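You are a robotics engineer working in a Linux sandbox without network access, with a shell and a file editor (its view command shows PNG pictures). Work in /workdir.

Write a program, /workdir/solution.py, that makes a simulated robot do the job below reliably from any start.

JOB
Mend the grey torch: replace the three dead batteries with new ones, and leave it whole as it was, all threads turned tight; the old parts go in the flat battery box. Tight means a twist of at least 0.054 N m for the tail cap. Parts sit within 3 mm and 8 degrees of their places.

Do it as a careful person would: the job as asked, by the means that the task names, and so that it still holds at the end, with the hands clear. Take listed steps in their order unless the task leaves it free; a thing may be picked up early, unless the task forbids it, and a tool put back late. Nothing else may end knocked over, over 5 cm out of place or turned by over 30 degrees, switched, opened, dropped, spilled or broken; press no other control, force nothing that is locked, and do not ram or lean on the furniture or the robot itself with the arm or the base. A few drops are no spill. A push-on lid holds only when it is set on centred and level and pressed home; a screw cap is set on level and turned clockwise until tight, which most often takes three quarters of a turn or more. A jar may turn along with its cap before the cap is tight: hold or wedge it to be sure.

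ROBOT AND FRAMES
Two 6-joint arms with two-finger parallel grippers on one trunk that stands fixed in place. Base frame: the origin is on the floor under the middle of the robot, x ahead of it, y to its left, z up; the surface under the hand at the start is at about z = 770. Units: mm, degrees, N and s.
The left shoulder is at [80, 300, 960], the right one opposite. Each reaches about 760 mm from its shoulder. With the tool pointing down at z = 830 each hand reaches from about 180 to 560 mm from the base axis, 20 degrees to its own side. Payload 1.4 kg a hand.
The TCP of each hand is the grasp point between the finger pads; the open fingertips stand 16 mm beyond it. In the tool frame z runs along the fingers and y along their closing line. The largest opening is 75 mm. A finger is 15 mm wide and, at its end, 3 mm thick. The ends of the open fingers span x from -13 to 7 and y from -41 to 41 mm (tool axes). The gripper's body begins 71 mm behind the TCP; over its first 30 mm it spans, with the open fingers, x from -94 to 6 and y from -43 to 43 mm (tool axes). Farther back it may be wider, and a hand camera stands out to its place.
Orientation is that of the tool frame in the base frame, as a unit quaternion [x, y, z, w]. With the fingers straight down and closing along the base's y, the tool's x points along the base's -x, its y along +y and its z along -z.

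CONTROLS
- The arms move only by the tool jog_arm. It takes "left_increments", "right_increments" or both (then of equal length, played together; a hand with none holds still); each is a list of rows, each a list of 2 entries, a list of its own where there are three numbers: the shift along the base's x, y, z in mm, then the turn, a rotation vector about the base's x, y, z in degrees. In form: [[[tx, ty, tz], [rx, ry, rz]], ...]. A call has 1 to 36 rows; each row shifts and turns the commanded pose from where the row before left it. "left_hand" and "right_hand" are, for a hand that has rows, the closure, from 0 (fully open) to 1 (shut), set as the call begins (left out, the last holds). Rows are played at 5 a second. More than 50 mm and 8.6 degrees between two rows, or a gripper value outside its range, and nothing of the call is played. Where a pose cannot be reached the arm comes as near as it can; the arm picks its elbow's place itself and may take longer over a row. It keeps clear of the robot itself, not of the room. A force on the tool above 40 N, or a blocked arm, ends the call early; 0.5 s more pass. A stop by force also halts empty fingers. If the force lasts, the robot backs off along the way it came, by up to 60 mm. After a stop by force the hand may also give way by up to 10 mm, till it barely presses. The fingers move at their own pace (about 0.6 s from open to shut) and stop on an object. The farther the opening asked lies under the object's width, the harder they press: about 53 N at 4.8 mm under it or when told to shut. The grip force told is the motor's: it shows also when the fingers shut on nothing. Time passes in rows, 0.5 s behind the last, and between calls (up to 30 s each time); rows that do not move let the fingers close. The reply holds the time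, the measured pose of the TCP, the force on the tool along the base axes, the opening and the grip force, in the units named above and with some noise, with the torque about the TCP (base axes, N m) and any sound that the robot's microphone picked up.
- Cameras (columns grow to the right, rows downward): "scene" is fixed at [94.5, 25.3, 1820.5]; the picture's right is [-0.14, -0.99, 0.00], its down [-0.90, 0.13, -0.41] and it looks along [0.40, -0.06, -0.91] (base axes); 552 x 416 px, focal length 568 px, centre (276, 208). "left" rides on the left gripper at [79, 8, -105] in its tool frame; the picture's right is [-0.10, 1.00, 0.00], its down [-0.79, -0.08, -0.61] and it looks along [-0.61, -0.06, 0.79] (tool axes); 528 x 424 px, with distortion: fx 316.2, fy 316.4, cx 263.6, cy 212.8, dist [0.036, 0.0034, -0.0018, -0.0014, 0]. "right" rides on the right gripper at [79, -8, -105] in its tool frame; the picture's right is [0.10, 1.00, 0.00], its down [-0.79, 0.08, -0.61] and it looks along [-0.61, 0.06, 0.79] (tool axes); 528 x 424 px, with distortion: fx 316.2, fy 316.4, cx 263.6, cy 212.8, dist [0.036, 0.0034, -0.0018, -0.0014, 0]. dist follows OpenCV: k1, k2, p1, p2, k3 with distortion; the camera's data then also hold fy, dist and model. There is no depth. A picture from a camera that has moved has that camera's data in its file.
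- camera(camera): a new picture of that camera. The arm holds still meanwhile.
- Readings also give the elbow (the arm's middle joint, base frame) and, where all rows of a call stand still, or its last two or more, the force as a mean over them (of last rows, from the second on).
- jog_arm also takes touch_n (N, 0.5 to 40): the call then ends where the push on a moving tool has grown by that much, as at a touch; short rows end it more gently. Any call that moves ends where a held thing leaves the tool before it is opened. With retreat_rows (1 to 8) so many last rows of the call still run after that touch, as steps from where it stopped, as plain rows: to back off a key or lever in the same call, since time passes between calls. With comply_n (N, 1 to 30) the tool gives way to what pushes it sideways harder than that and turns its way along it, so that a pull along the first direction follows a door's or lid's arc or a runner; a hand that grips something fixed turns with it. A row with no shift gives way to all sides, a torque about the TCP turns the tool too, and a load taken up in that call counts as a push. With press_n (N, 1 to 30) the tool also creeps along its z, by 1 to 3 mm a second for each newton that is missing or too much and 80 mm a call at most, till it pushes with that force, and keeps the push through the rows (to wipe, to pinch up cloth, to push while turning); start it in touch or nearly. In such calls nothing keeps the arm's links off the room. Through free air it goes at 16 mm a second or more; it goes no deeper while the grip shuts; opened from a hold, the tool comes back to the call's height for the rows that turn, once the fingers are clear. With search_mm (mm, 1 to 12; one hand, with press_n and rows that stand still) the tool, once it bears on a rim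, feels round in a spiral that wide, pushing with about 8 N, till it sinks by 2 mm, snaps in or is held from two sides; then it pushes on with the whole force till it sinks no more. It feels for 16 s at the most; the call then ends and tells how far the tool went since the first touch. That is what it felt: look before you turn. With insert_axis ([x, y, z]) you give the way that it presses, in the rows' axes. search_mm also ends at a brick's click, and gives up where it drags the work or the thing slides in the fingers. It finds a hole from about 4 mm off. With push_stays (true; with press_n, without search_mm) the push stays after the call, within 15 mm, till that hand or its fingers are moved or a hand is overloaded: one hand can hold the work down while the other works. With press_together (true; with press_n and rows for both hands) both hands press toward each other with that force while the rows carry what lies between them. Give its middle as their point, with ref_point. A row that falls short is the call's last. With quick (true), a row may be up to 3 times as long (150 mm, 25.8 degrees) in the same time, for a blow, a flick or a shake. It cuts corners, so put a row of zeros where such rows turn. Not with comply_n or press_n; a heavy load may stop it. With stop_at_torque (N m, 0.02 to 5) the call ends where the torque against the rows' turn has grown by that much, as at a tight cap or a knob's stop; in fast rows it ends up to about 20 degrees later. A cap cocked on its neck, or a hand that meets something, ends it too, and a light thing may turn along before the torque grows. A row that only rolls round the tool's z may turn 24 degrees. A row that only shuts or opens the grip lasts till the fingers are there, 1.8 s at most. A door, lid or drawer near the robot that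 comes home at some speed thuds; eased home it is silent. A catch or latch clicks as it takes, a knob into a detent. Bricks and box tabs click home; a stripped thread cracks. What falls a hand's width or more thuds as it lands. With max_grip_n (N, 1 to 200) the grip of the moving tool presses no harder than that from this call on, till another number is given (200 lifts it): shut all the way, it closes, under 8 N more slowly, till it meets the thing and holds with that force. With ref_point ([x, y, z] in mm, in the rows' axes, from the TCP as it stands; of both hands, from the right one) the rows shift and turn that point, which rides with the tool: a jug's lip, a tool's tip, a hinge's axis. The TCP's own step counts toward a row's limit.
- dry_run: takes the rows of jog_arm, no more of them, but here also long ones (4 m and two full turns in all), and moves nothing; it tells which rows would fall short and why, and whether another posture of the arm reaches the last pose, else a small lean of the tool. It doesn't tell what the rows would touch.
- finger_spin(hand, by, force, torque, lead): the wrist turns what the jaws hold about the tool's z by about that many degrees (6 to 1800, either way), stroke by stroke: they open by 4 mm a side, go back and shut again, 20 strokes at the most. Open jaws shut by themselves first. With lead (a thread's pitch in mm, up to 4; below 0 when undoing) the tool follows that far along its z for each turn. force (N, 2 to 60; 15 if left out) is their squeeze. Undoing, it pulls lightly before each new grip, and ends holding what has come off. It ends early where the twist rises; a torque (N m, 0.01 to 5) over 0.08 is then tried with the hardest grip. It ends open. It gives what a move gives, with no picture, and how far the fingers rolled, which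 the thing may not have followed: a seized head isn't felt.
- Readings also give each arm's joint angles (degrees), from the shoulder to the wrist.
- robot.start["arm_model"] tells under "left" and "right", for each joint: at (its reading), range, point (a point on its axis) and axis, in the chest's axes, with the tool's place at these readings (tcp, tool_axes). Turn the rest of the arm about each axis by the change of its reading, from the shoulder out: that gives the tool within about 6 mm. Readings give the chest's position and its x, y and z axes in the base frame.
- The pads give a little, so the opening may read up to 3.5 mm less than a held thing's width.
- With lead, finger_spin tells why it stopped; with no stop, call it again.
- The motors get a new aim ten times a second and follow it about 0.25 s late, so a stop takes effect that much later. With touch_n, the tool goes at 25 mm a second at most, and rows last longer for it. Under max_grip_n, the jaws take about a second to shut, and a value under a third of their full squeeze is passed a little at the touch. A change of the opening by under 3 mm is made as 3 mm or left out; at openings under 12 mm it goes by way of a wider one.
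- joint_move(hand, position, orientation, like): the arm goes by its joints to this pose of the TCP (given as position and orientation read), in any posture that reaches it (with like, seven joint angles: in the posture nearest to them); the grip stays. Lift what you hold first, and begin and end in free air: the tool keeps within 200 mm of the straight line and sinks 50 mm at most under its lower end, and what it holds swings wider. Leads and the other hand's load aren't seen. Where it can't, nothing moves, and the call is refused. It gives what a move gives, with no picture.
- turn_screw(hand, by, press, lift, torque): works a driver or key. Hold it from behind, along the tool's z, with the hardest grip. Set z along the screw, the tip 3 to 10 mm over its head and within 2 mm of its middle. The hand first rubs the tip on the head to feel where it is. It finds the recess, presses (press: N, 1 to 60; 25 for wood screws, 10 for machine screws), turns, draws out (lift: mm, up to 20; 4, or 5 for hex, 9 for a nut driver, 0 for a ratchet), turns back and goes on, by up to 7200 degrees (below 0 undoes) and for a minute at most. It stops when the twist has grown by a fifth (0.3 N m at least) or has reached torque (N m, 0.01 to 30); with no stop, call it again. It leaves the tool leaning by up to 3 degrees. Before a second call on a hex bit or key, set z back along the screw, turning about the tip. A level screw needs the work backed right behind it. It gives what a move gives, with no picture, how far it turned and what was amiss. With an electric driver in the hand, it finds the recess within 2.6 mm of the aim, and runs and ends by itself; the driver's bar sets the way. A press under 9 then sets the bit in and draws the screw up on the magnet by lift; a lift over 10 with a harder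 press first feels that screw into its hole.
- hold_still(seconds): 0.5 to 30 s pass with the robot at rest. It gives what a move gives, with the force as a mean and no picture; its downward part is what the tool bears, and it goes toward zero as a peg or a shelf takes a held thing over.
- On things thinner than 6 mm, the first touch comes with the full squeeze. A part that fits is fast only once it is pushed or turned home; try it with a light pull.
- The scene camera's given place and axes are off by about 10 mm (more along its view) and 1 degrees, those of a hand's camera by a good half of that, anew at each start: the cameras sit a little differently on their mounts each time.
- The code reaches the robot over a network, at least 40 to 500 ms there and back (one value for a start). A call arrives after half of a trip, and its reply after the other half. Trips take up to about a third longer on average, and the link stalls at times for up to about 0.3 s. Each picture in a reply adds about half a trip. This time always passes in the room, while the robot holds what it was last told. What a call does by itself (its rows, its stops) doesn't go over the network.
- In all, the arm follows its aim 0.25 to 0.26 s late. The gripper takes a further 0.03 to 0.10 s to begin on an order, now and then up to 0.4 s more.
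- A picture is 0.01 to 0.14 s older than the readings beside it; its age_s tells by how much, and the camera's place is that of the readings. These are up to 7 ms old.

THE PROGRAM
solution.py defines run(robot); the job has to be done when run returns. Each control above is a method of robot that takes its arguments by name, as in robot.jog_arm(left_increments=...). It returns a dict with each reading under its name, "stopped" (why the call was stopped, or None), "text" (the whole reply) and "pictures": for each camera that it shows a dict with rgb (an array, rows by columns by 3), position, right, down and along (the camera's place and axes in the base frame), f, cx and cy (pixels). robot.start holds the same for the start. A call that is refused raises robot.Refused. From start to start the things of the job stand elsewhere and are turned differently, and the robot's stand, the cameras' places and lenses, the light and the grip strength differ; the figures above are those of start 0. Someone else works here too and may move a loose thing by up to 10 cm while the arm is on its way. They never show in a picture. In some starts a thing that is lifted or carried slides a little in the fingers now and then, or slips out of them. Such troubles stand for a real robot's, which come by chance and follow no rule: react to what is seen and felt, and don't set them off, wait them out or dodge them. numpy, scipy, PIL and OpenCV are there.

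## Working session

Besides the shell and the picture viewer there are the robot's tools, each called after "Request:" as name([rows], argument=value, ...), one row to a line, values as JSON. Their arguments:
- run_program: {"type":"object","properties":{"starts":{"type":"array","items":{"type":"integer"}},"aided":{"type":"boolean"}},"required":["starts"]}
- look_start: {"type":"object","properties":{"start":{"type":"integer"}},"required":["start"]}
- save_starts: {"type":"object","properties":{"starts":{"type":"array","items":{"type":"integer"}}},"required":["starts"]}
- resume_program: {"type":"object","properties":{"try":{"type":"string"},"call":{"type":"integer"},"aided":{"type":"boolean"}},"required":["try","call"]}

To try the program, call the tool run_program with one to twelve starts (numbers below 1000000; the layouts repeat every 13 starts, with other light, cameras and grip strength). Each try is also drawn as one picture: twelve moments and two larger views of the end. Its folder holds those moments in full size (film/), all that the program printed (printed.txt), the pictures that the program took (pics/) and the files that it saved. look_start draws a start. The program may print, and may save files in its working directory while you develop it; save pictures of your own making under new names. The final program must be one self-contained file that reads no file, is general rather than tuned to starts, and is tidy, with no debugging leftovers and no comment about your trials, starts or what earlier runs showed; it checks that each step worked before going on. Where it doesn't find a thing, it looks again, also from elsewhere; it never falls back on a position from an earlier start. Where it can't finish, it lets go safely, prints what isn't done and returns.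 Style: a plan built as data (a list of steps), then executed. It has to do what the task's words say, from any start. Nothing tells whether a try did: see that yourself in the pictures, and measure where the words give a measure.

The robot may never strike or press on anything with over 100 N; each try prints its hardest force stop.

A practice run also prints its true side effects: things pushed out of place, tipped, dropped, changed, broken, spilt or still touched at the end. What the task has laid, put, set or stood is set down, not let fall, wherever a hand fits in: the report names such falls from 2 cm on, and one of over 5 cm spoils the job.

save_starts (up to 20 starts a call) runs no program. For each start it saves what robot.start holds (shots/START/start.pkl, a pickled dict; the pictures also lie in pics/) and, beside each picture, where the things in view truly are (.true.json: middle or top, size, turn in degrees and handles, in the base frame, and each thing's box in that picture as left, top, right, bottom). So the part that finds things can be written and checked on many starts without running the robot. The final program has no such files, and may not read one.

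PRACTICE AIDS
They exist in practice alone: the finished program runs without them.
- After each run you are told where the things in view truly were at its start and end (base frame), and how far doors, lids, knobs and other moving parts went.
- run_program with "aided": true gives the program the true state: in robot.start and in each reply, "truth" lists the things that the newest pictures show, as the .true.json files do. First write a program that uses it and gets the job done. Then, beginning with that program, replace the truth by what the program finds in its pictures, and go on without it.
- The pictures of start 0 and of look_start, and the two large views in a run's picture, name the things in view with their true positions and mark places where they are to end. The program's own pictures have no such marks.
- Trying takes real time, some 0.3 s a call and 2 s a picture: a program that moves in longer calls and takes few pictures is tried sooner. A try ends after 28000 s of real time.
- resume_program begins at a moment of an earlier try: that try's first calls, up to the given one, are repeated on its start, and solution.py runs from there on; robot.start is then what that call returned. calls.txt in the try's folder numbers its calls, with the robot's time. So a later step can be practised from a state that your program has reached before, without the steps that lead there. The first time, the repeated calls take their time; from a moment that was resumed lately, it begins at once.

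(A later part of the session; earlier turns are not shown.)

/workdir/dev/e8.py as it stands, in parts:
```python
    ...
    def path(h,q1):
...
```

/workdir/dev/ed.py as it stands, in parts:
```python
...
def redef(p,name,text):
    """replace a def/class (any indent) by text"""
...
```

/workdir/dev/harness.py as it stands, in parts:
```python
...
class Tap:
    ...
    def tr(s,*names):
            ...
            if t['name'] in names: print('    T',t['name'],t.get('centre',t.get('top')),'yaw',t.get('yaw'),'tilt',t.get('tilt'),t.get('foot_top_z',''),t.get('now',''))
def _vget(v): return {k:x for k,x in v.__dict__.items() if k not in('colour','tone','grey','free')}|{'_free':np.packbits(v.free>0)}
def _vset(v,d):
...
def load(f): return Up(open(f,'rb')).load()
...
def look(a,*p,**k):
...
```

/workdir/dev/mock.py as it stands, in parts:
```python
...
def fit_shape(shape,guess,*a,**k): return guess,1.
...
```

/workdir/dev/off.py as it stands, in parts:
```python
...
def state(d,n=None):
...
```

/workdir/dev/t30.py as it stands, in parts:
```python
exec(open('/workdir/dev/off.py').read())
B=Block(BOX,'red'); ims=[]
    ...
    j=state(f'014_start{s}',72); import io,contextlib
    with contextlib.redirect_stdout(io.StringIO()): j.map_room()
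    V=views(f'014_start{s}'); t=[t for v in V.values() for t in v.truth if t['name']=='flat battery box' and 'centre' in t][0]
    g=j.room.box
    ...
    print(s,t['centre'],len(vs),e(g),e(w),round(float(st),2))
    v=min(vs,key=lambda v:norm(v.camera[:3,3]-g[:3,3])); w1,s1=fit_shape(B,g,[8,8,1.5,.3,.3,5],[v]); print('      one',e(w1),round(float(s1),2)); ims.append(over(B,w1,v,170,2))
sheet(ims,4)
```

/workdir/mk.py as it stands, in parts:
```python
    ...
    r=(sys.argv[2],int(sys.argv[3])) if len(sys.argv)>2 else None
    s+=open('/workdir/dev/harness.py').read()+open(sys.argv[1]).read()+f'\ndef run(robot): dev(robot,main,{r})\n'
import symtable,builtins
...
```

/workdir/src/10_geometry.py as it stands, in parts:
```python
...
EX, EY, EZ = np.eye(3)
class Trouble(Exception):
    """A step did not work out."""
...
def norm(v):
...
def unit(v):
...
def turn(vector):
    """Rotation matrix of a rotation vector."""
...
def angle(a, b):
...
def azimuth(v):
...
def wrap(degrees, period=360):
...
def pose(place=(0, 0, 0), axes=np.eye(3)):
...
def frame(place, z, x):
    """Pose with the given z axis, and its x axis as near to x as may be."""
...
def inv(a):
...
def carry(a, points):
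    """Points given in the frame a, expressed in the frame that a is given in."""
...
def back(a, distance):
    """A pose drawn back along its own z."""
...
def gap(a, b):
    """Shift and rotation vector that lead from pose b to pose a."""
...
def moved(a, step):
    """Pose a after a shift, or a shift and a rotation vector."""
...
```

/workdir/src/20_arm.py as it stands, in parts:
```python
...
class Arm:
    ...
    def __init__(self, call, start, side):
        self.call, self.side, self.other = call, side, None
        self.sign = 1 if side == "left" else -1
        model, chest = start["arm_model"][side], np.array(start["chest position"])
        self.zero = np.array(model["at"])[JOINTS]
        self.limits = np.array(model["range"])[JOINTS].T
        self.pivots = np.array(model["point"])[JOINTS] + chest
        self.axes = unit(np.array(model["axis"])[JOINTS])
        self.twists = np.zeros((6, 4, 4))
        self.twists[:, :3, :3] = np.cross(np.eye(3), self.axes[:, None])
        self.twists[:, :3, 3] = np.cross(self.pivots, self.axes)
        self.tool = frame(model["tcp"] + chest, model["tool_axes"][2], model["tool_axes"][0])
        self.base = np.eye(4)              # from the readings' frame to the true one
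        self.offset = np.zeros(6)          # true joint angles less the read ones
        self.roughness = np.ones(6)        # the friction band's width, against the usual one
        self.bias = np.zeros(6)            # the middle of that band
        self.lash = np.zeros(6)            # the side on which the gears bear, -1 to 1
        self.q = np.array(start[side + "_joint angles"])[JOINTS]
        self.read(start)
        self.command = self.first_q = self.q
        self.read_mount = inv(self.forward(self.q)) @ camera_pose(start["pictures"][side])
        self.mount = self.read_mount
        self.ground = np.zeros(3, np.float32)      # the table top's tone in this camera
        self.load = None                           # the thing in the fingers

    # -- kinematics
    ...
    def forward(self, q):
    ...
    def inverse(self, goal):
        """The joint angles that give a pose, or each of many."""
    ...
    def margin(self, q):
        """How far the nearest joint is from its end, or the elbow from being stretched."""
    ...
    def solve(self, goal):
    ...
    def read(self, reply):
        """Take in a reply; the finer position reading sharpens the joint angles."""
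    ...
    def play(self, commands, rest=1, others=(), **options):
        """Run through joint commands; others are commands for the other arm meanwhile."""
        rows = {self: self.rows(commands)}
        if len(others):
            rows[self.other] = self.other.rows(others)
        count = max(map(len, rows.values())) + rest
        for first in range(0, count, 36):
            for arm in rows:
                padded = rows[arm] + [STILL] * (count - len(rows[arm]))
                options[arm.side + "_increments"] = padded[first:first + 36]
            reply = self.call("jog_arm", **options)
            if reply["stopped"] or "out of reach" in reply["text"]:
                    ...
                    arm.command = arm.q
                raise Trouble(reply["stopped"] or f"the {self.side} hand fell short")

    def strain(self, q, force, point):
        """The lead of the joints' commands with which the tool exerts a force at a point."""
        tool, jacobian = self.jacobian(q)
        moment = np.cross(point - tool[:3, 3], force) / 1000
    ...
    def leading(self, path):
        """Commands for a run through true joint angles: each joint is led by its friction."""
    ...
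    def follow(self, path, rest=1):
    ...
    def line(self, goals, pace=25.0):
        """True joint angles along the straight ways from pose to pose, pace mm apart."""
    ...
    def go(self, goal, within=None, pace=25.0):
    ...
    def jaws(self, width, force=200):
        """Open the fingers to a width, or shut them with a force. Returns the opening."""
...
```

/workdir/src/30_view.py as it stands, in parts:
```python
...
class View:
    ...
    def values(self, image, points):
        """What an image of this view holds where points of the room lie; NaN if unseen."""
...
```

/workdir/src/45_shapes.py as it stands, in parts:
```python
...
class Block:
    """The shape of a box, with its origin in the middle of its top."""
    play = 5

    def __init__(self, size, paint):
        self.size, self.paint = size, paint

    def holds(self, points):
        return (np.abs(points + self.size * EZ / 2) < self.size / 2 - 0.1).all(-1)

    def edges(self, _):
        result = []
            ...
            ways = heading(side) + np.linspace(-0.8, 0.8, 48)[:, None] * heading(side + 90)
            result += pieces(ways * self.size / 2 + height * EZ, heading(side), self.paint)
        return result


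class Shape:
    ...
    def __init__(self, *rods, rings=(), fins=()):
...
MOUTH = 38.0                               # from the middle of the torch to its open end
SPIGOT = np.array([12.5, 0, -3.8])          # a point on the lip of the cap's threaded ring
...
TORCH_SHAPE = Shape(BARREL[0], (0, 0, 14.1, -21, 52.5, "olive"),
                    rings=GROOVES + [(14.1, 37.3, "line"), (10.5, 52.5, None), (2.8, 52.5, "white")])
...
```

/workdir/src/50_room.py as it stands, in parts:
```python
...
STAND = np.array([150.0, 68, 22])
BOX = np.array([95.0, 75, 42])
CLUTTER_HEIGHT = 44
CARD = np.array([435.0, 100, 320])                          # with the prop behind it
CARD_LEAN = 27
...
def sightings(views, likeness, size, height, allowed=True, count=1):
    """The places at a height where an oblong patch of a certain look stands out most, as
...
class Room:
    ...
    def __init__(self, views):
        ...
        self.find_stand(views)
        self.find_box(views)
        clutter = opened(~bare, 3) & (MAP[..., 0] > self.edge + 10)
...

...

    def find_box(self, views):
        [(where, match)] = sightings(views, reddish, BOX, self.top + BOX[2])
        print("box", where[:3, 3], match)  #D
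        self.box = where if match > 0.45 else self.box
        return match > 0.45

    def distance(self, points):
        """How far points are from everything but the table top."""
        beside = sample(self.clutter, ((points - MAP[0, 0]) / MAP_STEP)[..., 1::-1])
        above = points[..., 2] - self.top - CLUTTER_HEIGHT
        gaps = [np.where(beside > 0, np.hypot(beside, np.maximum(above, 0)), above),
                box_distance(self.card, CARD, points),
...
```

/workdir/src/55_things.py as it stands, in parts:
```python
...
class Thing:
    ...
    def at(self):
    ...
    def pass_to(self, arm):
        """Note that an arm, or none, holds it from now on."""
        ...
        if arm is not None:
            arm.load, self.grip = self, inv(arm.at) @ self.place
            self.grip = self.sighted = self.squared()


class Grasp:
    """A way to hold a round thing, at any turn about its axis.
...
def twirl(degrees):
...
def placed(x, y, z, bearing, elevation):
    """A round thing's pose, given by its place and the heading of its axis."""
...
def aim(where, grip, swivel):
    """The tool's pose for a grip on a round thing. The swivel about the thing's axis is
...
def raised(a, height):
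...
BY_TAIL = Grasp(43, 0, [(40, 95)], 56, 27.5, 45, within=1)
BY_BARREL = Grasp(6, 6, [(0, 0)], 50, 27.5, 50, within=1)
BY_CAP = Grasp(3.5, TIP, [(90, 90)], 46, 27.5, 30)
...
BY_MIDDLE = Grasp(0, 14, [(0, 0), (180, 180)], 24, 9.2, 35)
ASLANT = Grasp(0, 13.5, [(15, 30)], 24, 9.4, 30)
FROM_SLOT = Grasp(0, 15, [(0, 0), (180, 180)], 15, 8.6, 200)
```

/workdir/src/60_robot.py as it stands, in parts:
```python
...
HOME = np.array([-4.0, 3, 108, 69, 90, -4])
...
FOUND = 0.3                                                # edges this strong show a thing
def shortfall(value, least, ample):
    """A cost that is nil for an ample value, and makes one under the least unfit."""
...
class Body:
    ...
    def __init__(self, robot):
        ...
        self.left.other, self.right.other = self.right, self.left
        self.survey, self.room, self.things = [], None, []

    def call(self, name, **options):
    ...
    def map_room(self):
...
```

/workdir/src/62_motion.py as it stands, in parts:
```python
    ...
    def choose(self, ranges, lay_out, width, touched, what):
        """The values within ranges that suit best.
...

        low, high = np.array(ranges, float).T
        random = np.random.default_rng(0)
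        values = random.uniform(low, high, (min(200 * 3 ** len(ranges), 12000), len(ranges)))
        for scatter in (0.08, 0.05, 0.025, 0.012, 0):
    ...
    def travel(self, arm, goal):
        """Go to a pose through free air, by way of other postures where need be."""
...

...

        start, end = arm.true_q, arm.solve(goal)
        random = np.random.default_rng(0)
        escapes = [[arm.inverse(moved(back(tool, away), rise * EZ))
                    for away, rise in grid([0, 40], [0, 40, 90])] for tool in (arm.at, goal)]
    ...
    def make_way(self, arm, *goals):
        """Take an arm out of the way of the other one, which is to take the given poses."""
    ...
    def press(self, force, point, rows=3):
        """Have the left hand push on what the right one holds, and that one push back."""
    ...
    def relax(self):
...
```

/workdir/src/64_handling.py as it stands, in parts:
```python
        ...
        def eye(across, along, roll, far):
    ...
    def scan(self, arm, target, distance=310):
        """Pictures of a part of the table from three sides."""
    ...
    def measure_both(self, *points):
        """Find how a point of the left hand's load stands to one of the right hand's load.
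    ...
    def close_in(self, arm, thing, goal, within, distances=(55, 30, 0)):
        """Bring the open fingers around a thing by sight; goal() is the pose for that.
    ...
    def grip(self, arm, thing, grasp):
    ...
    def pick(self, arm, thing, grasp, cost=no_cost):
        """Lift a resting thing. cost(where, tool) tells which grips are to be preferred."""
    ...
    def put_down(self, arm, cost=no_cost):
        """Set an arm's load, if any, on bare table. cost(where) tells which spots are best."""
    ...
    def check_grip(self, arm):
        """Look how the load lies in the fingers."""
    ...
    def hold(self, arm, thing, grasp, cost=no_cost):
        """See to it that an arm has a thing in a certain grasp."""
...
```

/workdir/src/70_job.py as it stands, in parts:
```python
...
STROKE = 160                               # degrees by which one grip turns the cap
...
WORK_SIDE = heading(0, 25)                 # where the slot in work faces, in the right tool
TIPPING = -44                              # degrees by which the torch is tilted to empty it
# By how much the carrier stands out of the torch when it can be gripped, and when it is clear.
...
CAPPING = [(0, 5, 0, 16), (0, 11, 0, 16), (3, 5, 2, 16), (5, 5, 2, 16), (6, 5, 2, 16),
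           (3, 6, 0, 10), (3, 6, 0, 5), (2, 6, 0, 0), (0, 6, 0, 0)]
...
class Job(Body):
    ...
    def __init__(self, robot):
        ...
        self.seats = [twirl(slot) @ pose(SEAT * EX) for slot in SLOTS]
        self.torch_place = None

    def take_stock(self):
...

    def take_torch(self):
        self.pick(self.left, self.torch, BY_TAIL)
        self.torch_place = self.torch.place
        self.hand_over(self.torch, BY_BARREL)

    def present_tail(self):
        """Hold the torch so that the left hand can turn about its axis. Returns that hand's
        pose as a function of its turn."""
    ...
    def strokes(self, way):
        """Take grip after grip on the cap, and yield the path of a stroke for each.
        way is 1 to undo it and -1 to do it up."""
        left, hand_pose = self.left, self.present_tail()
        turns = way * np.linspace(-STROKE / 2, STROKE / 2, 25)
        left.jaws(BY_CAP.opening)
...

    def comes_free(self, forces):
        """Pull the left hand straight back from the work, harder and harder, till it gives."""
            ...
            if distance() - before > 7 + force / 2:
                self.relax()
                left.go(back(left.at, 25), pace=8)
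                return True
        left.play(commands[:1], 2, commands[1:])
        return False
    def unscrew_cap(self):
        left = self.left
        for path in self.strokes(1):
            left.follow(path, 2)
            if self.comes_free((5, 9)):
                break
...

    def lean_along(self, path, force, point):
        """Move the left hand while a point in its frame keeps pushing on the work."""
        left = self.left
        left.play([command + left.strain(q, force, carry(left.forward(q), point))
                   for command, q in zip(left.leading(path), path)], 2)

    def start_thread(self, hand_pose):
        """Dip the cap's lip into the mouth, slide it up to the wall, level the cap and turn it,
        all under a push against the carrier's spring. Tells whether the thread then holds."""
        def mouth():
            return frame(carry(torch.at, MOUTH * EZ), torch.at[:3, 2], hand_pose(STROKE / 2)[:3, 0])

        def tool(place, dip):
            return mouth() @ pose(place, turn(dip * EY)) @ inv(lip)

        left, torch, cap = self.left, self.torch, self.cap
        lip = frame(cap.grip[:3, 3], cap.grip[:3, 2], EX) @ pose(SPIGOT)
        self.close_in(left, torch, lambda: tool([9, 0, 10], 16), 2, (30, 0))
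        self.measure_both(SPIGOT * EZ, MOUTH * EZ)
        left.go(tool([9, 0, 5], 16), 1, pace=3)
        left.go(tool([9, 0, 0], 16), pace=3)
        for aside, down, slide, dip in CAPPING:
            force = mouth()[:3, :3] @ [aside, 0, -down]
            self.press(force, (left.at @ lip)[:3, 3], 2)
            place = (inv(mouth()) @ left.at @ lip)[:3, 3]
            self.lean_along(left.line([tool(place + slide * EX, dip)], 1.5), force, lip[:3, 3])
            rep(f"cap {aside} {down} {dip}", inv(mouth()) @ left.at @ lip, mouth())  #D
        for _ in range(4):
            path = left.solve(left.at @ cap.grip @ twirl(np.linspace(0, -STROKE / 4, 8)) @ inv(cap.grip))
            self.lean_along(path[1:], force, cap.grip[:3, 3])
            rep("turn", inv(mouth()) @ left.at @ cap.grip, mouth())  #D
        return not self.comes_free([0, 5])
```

View /workdir/v/a.png

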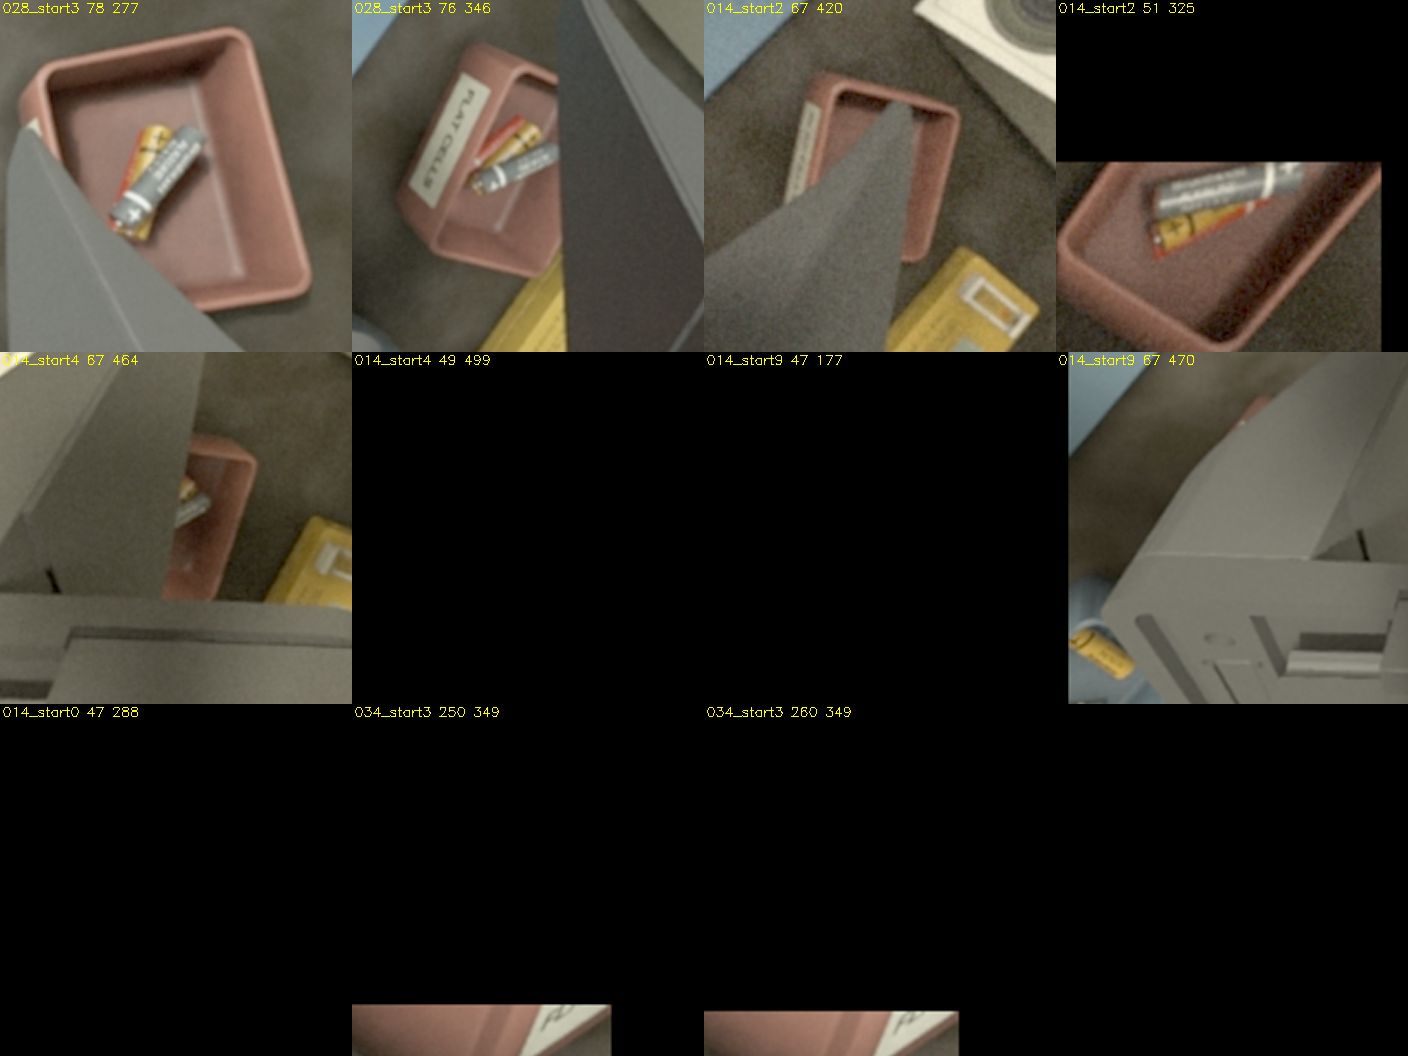

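```bash
cd /workdir && sed -i "s/ and 'centre' in t\]\[0\]/][0]; t['centre']=t.get('centre',t.get('top'))[:2]+[791]/" dev/t30.py && python3 dev/t30.py 2>&1 | tail -30
```

```text
0 [659.0, -355.0, 791] 15 [-19.0, 19.0, -2.5, 11.0] [-6.3, 2.2, -4.0, -0.6] 0.18
      one [-14.8, 19.0, -2.4, 5.6] 0.15
1 [557.0, -197.0, 791] 18 [-17.0, 9.0, -2.5, 6.0] [-4.7, 0.1, -5.6, 1.3] 0.21
      one [-11.8, -5.1, -1.3, 7.9] 0.03
2 [498.0, -178.0, 791] 14 [-6.0, 6.0, -2.5, -1.0] [-3.7, 1.0, -3.6, -0.7] 0.29
      one [-3.8, 1.7, -2.3, -0.4] 0.32
3 [556.0, -125.0, 791] 26 [-12.0, 1.0, -2.5, 1.0] [-5.4, -0.8, -4.9, -0.7] 0.22
      one [-8.6, -2.2, -2.4, -0.4] 0.47
4 [533.0, -304.0, 791] 7 [-9.0, 8.0, -2.5, 0.0] [-3.8, -3.4, -6.5, -0.1] 0.31
      one [-5.9, 2.5, -2.7, -0.8] 0.5
5 [597.0, -340.0, 791] 8 [-17.0, 12.0, -2.5, 1.0] [-43.5, -2.5, -2.4, 4.6] 0.07
      one [-18.8, 0.3, -2.4, 3.5] 0.03
6 [573.0, -182.0, 791] 22 [-21.0, 10.0, -2.5, -2.0] [-9.5, 2.2, -7.0, -0.6] 0.19
      one [-29.7, 3.0, -2.9, -0.5] 0.29
7 [520.0, -107.0, 791] 24 [-12.0, 3.0, -2.5, 0.0] [-7.7, -0.6, -5.7, -0.4] 0.24
      one [-11.3, -1.2, -2.1, 0.1] 0.56
9 [509.0, -355.0, 791] 7 [-9.0, 15.0, -2.5, 1.0] [-8.4, 3.3, -4.1, 0.4] 0.22
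      one [-6.9, 4.0, -2.4, 0.2] 0.26
10 [586.0, -192.0, 791] 19 [-10.0, 8.0, -2.5, 5.0] [-1.1, 0.3, -5.1, 0.7] 0.22
      one [-11.9, 3.2, -2.7, 2.7] 0.05
11 [505.0, -161.0, 791] 22 [-9.0, 5.0, -2.5, 1.0] [-4.3, 1.5, -3.4, -0.0] 0.25
      one [-6.9, 0.7, -2.5, -0.1] 0.66
```

View /workdir/v/a.png

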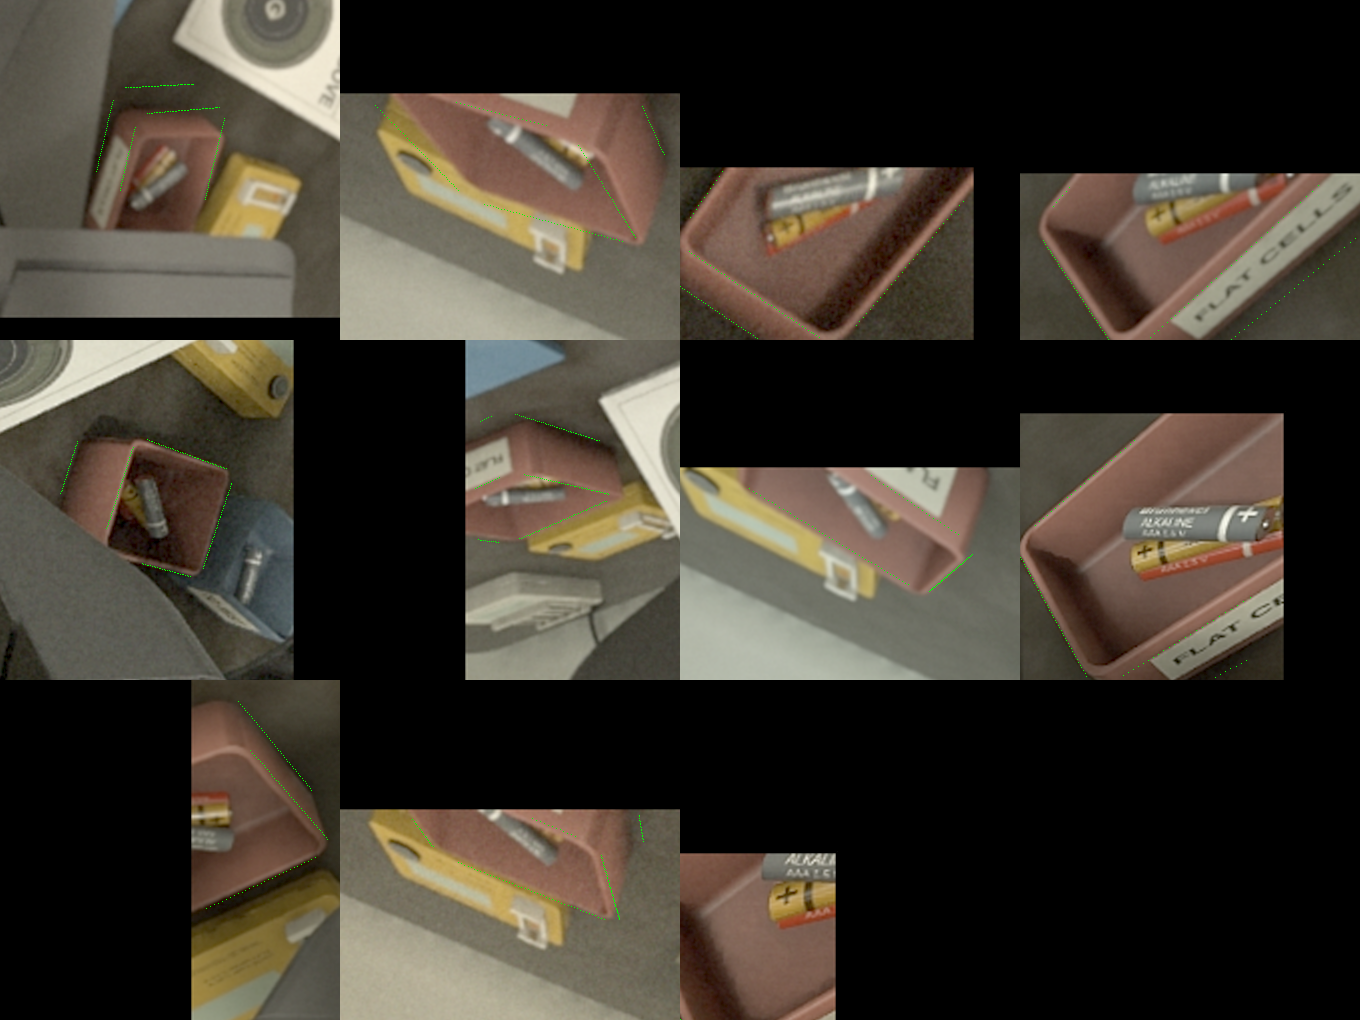

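```bash
cd /workdir && python3 - <<'E'
import sys; sys.path.insert(0,'/workdir/dev'); from ed import *
sub('45','''    """The shape of a box, with its origin in the middle of its top."""''','''    """The shape of a slightly tapering box, with its origin in the middle of its top."""''',
'''        return (np.abs(points + self.size * EZ / 2) < self.size / 2 - 0.1).all(-1)
''','''        return (np.abs(points + self.size * EZ / 2) < self.half(points[..., 2:]) - 0.1).all(-1)
''','''    def __init__(self, size, paint):
        self.size, self.paint = size, paint
''','''    def __init__(self, size, paint):
        self.size, self.paint = size, paint

    def half(self, height):
        return self.size / 2 + 0.06 * height * (1 - EZ)
''','ways * self.size / 2 + height * EZ','ways * self.half(height) + height * EZ')
sub('50','''sightings(views, reddish, BOX, self.top + BOX[2])
        print("box", where[:3, 3], match)  #D
        self.box = where if''','''sightings(views, reddish, BOX, self.top + BOX[2] / 2)
        print("box", where[:3, 3], match)  #D
        self.box = back(where, -BOX[2] / 2) if''')
s=open('dev/t30.py').read().replace("with contextlib.redirect_stdout(io.StringIO()): j.map_room()","j.map_room()").split("    v=min(vs")[0]
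open('dev/t30.py','w').write(s)
E
python3 dev/t30.py 2>&1 | grep -v stand | tail -30
```

```text
box [ 676.  -380.   788.5] 0.42054754088547674
0 none
box [ 556.  -192.   788.5] 0.39577410668371493
1 none
box [ 496.  -168.   788.5] 0.3931407115680756
2 none
box [ 560.  -120.   788.5] 0.3935850406112267
3 none
box [ 548.  -340.   788.5] 0.44794851489077203
4 none
box [ 612.  -380.   788.5] 0.4294058213271102
5 none
box [ 580.  -184.   788.5] 0.4386762647037053
6 none
box [ 520.  -100.   788.5] 0.41536526287494685
7 none
box [ 512.  -380.   788.5] 0.436336630336008
9 none
box [ 604.  -224.   788.5] 0.4343447382655492
10 none
box [ 520.  -192.   788.5] 0.38906369489007075
11 none
```

```bash
cd /workdir && python3 - <<'E'
import sys; sys.path.insert(0,'/workdir/dev'); from ed import *
redef('50','find_box','''    def find_box(self, views):
        """The walls that face the cameras make the box seem nearer, until its edges are fitted."""
        [(where, match)] = sightings(views, reddish, BOX, self.top + BOX[2])
        views = [view for view in views if np.isfinite(view.values(view.tone, where[None, :3, 3])).all()]
        if match < 0.4 or not views:
            return False
        away = np.mean([unit(where[:3, 3] - view.camera[:3, 3]) for view in views], 0) * (1 - EZ)
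        self.box, strength = fit_shape(BOX_SHAPE, moved(where, 20 * away), [7, 7, 1, 0, 0, 5], views)
        print("box", where[:3, 3], match, self.box[:3, 3], strength)  #D
        return True
''')
sub('50','''BOX = np.array([95.0, 75, 42])
''','''BOX = np.array([95.0, 75, 42])
BOX_SHAPE = Block(BOX, "red")
''')
E
cat > dev/t30.py <<'E'
exec(open('/workdir/dev/off.py').read())
for s in [0,1,2,3,4,5,6,7,9,10,11]:
    j=state(f'014_start{s}',72); t0=time.time(); j.map_room()
    V=views(f'014_start{s}'); t=[t for v in V.values() for t in v.truth if t['name']=='flat battery box'][0]; t['centre']=t.get('centre',t.get('top'))[:2]+[791]
    e=lambda w:(w[:3,3]-t['centre']-[0,0,21]).round(1).tolist()+[round(float(wrap(azimuth(w[:3,0])-t['yaw'],180)),1)]
    print('    ',s,t['centre'],e(j.room.box),round(time.time()-t0,1))
E
python3 dev/t30.py 2>&1 | grep -v stand | tail -30; cat dev/mock.py dev/t16.py
```

```text
box [ 640.  -336.   809.5] 0.4781087127852651 [ 651.63 -351.61  807.45] 0.19208865570405098
     0 [659.0, -355.0, 791] [-7.4, 3.4, -4.6, -0.2] 1.3
box [ 540.  -188.   809.5] 0.5347627524089078 [ 551.03 -196.11  805.94] 0.24082792721410648
     1 [557.0, -197.0, 791] [-6.0, 0.9, -6.1, 0.7] 1.3
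box [ 492.  -172.   809.5] 0.669144620933087 [ 493.91 -176.27  808.02] 0.3056204301793729
     2 [498.0, -178.0, 791] [-4.1, 1.7, -4.0, -0.2] 1.2
box [ 544.  -124.   809.5] 0.5610351525247237 [ 550.23 -125.22  806.24] 0.24236985767347727
     3 [556.0, -125.0, 791] [-5.8, -0.2, -5.8, -0.6] 1.7
box [ 524.  -296.   809.5] 0.6383242840013552 [ 527.94 -304.29  806.87] 0.3271340661214669
     4 [533.0, -304.0, 791] [-5.1, -0.3, -5.1, 0.3] 1.0
box [ 580.  -328.   809.5] 0.5163028792190172 [ 586.61 -337.88  808.61] 0.15265626627169462
     5 [597.0, -340.0, 791] [-10.4, 2.1, -3.4, 1.9] 1.1
box [ 552.  -172.   809.5] 0.5581931656990755 [ 562.2  -178.93  805.3 ] 0.22533369438043144
     6 [573.0, -182.0, 791] [-10.8, 3.1, -6.7, -0.8] 1.5
box [ 508.  -104.   809.5] 0.6422396696496786 [ 512.26 -106.33  806.31] 0.2828325279465961
     7 [520.0, -107.0, 791] [-7.7, 0.7, -5.7, -0.0] 1.4
box [ 500.  -340.   809.5] 0.5558656392550787 [ 500.11 -350.33  808.23] 0.2624661320405363
     9 [509.0, -355.0, 791] [-8.9, 4.7, -3.8, -0.1] 1.0
box [ 576.  -184.   809.5] 0.5004067964121577 [ 584.17 -190.9   806.26] 0.23079105023446286
     10 [586.0, -192.0, 791] [-1.8, 1.1, -5.7, 0.1] 1.4
box [ 496.  -156.   809.5] 0.6280674432404176 [ 500.63 -158.96  807.79] 0.2802217417804575
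     11 [505.0, -161.0, 791] [-4.4, 2.0, -4.2, 0.3] 1.3
# kinematic mock: planning only
exec(open('/workdir/dev/off.py').read())
import builtins
class TAP: n=0; t=0; tr=staticmethod(lambda *a:None)
def mark(t=''): pass
def _play(a,commands,rest=1,others=(),**o):
    n=0
    for x,cs in((a,commands),(a.other,others)):
        n=max(n,len(x.rows(cs)))
        for c in cs: b=x.band(c); x.q=np.clip(x.q,c-b,c+b)
    TAP.n+=1; TAP.t+=(n+rest)*.2+.9
Arm.play=_play
def _look(a): TAP.n+=1; TAP.pics+=1; a.camera=np.eye(4); return a
def plus_end(*a): return np.random.randn()
def show(*a): pass
Arm.look=_look
def _jaws(a,w,force=200): TAP.n+=1; TAP.t+=2; a.width=w; return w
Arm.jaws=_jaws
Arm.strain=lambda *a,**k:np.zeros(6)
def fit_shape(shape,guess,*a,**k): return guess,1.
def layout(s):
    f=f'/workdir/dev/lay{s}.pkl'
    if not os.path.exists(f):
        j=state(f'014_start{s}',72); j.T={(t['name'],tuple(t.get('centre',t.get('top')))) for v in j.survey for t in v.truth}; j.map_room(); j.survey=[]; dump(j,f)
    TAP.n=TAP.t=TAP.pics=0; return refresh(load(f))
exec(open('/workdir/dev/mock.py').read())
def _grip(s,a,t,g): a.jaws(g.width); t.grasp=g
Body.grip=_grip
Job.sunk=lambda *a:20
def _free(s,f): s.left.go(back(s.left.at,40)); return True
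Job.comes_free=_free
for s in map(int,sys.argv[1:]):
    j=layout(s); t=time.time(); j.torch.place=pose(np.array([p for n,p in j.T if n=='torch'][0])-[3,0,2.5]); j.things=[j.torch]+j.fresh; print('---',s,j.room.edge)
    for c,p in zip(j.fresh,sorted([p for n,p in j.T if n=='new white battery'],key=lambda p:p[1])): c.place=pose(np.array(p)-[3,0,2.5])
    try:
        j.take_torch(); j.unscrew_cap(); j.park_cap(); j.take_out_carrier(); j.carrier.grip=j.carrier.grip@twirl(s*60+30)
        for d,f in zip(j.dead,j.fresh):
            j.pull_cell(d); j.fetch_cell(f); j.seat_cell(f)
        j.insert_carrier()
    except Trouble as e: print('TROUBLE',e,[f.name for f in traceback.extract_tb(e.__traceback__)])
    print(round(time.time()-t,1),TAP.t,TAP.n,TAP.pics)
```

```bash
cd /workdir && python3 - <<'E'
import sys; sys.path.insert(0,'/workdir/dev'); from ed import *
# --- slips, randomness
sub('20','''                raise Trouble(reply["stopped"] or f"the {self.side} hand fell short")
''','''                raise Trouble(reply["stopped"] or f"the {self.side} hand fell short")
        for arm in self, self.other:
            if arm.load is not None and arm.width < arm.held_width - 5:
                raise Trouble(f"the {arm.load.name} has slipped")
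''','''        self.load = None                           # the thing in the fingers
''','''        self.load, self.held_width = None, 0       # the thing in the fingers, and their opening
''')
sub('55','''            arm.load, self.grip = self, inv(arm.at) @ self.place
''','''            arm.load, arm.held_width, self.grip = self, arm.width, inv(arm.at) @ self.place
''','ASLANT = Grasp(0, 13.5, [(15, 30)], 24, 9.4, 30)','ASLANT = Grasp(0, 13.5, [(18, 30), (198, 210)], 24, 9.4, 30)')
sub('60','''        self.survey, self.room, self.things = [], None, []
''','''        self.survey, self.room = [], None
        self.things, self.missing = [], []         # the loose things, and those to be sought
        self.random = np.random.default_rng(0)
''')
sub('62','''        low, high = np.array(ranges, float).T
        random = np.random.default_rng(0)
''','''        (low, high), random = np.array(ranges, float).T, self.random
''','''        start, end = arm.true_q, arm.solve(goal)
        random = np.random.default_rng(0)
''','''        start, end, random = arm.true_q, arm.solve(goal), self.random
''')
# --- cap
s=open('src/70_job.py').read()
s=s[:s.index('    def lean_along')]
s+='''    def lean_along(self, path, force, point):
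        """Move the left hand while a point in its frame keeps pushing on the work."""
        left = self.left
        left.play([command + left.strain(q, force, carry(left.forward(q), point))
                   for command, q in zip(left.leading(path), path)], 2)

    def start_thread(self):
        """Dip the cap's lip into the mouth, slide it up to the wall, level the cap and turn it,
        all under a push against the carrier's spring."""
        def mouth():
            return frame(carry(torch.at, MOUTH * EZ), torch.at[:3, 2], hand_pose(STROKE / 2)[:3, 0])

        def tool(place, dip=16):
            return mouth() @ pose(place, turn(dip * EY)) @ inv(lip)

        left, torch, cap = self.left, self.torch, self.cap
        self.hold(self.right, torch, BY_BARREL)
        self.hold(left, cap, BY_CAP)
        hand_pose = self.present_tail()
        self.check_grip(left)
        lip = frame(cap.grip[:3, 3], cap.grip[:3, 2], EX) @ pose(SPIGOT)
        self.close_in(left, torch, lambda: tool([9, 0, 10]), 2, (30, 0))
        self.measure_both(SPIGOT * EZ, MOUTH * EZ)
        left.go(tool([9, 0, 5]), 1, pace=3)
        left.go(tool([9, 0, 0]), pace=3)
        for aside, down, slide, dip in CAPPING:
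            force = mouth()[:3, :3] @ [aside, 0, -down]
            self.press(force, (left.at @ lip)[:3, 3], 2)
            place = (inv(mouth()) @ left.at @ lip)[:3, 3]
            self.lean_along(left.line([tool(place + slide * EX, dip)], 1.5), force, lip[:3, 3])
            print("  cap", TAP.n, aside, down, gap(inv(mouth()) @ left.at @ lip, np.eye(4)).round(1))  #D
        self.right.look(), TAP.rel("tail cap")  #D
        for _ in range(4):
            turns = twirl(np.linspace(0, -STROKE / 4, 8)[1:])
            self.lean_along(left.solve(left.at @ cap.grip @ turns @ inv(cap.grip)), force, cap.grip[:3, 3])
        self.right.look(), TAP.rel("tail cap")  #D
        if self.comes_free((0, 5, 9)):
            raise Trouble("the thread of the tail cap does not catch")
        cap.pass_to(None)
        self.things.remove(cap)
        torch.shape, torch.spills = TORCH_SHAPE, False
        self.let_go(left)

    def turn_tight(self):
        """Do the cap up till both wrists feel its twist rise. Returns how far it has turned."""
        left, right, twists = self.left, self.right, []
        for path in self.strokes(-1):
            for part in np.split(path, 8):
                left.follow(part, 2)
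                twists.append((right.moment - left.moment) @ left.at[:3, 2] / 2)
                if twists[-1] > min(np.median(twists), 0.15) + TIGHT:
                    print("  twists", np.array(twists))  #D
                    self.let_go(left)
                    return len(twists) * STROKE / 8

    def screw_cap(self):
        just_set_on = self.cap in self.things
        if just_set_on:
            self.start_thread()
        if self.turn_tight() < STROKE and just_set_on:
            self.unscrew_cap()
            raise Trouble("the tail cap sat askew")

    def stand_torch(self):
        """Stand the torch up where it stood, in the way in which it was lifted."""
        def as_before(where, tool):
            return angle((inv(tool) @ where)[:, :3, 2], self.torch_grip[:3, 2]) / 4

        self.torch.taker, self.torch.usual = self.left, BY_TAIL
        self.hold(self.left, self.torch, BY_TAIL, as_before)
        self.check_grip(self.left)
        self.put_down(self.left, lambda where: norm(where[:, :2, 3] - self.torch_place[:2, 3]) / 3)

    # -- clearing away

    def find_box(self):
        places = [] if self.room.box is None else [self.room.box[:2, 3]]
        for place in places + [(520, -150), (540, -330)]:
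            if self.room.find_box(self.scan(self.right, place)):
                return
        raise Trouble("the flat battery box is not in sight")

    def box_cell(self, cell, end):
        """Lay a dead cell across one end of the box, clear of what lies in its middle."""
        def tool(way, dip, swivel):
            where = self.room.box @ placed(31 * end, 0, -20, 90 * np.sign(way), dip)
            return aim(where, cell.grip, swivel)

        def lay_out(*values):
            goal = tool(*values)
            lean = goal[:, :3, 2] @ self.room.box[:3, 0] * end
            return (np.abs(values[1]) / 4 + 20 * np.abs(lean - 0.1)
                    + shortfall(right.margin(right.inverse(goal)), 3, 14),
                    [{right: raised(goal, 50)}])

        right = self.right
        self.hold(right, cell, ASLANT)
        self.check_grip(right)
        choice = self.choose([(-1, 1), (-20, 20), (-20, 20)], lay_out, None, None, "reach into the box")
        self.make_way(self.left, raised(tool(*choice), 50))
        self.travel(right, raised(tool(*choice), 50))
        where, strength = fit_shape(BOX_SHAPE, self.room.box, [4, 4, 1.5, 0.3, 0.3, 2], [right.look()])
        print("  box", TAP.n, gap(where, self.room.box).round(1), strength)  #D
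        if strength < FOUND / 2:
            self.find_box()
            raise Trouble("the flat battery box was not where it should be")
        self.room.box = where
        right.go(raised(tool(*choice), 32), 1.2, pace=8)
        right.go(tool(*choice), 2, pace=4)
        right.look()  #D
        cell.pass_to(None)
        self.things.remove(cell)
        right.jaws(right.width + 4.5)
        right.go(raised(right.at, 55), pace=6)
        right.look(), TAP.tr("dead battery", "flat battery box")  #D

    def clear_hands(self):
        for arm in self.arms:
            self.put_down(arm)
            self.travel(arm, arm.forward(HOME))
            arm.jaws(75)

'''
open('src/70_job.py','w').write(s)
sub('70','''TIPPING = -44 ''','''TIGHT = 0.14                               # N m of twist, well over the 0.054 that are asked
TIPPING = -44 ''','''        self.torch_place = None
''','''        self.torch_place = self.torch_grip = None      # where it stood, and how it was lifted
''')
redef('70','take_torch','''    def take_torch(self):
        torch = self.torch
        if torch.holder is None and torch.at[2, 2] > 0.7:
            self.pick(self.left, torch, BY_TAIL)
            self.torch_place, self.torch_grip = torch.place, torch.grip
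        self.hold(self.right, torch, BY_BARREL)
''')
sub('70','''        left = self.left
        for path in self.strokes(1):''','''        left = self.left
        if self.cap in self.things:
            return
        for path in self.strokes(1):''','''        left, hand_pose = self.left, self.present_tail()
        turns''','''        self.take_torch()
        left, hand_pose = self.left, self.present_tail()
        turns''')
sub('64','''        self.relax()
        giver.jaws(min(giver.width + 20, 75))
        giver.go(back(giver.at, 45), pace=10)
''','''        self.let_go(giver)

    def let_go(self, arm):
        """Leave a thing to the other hand."""
        self.relax()
        arm.jaws(min(arm.width + 20, 75))
        arm.go(back(arm.at, 45), pace=10)
''')
sub('/workdir/dev/harness.py','''def _vget(v)''','''    def rel(s,name):
        T={t['name']:t for t in s.things}
        try: print('    T rel',name,(np.subtract(T[name]['centre'],T['torch']['centre'])@frame([0,0,0],-np.array(T['grey torch zoom head']['axis']),EZ)[:3,:3]).round(1))
        except KeyError: pass
def _vget(v)''')
E
./mk.py
```

```text
(no output)
```

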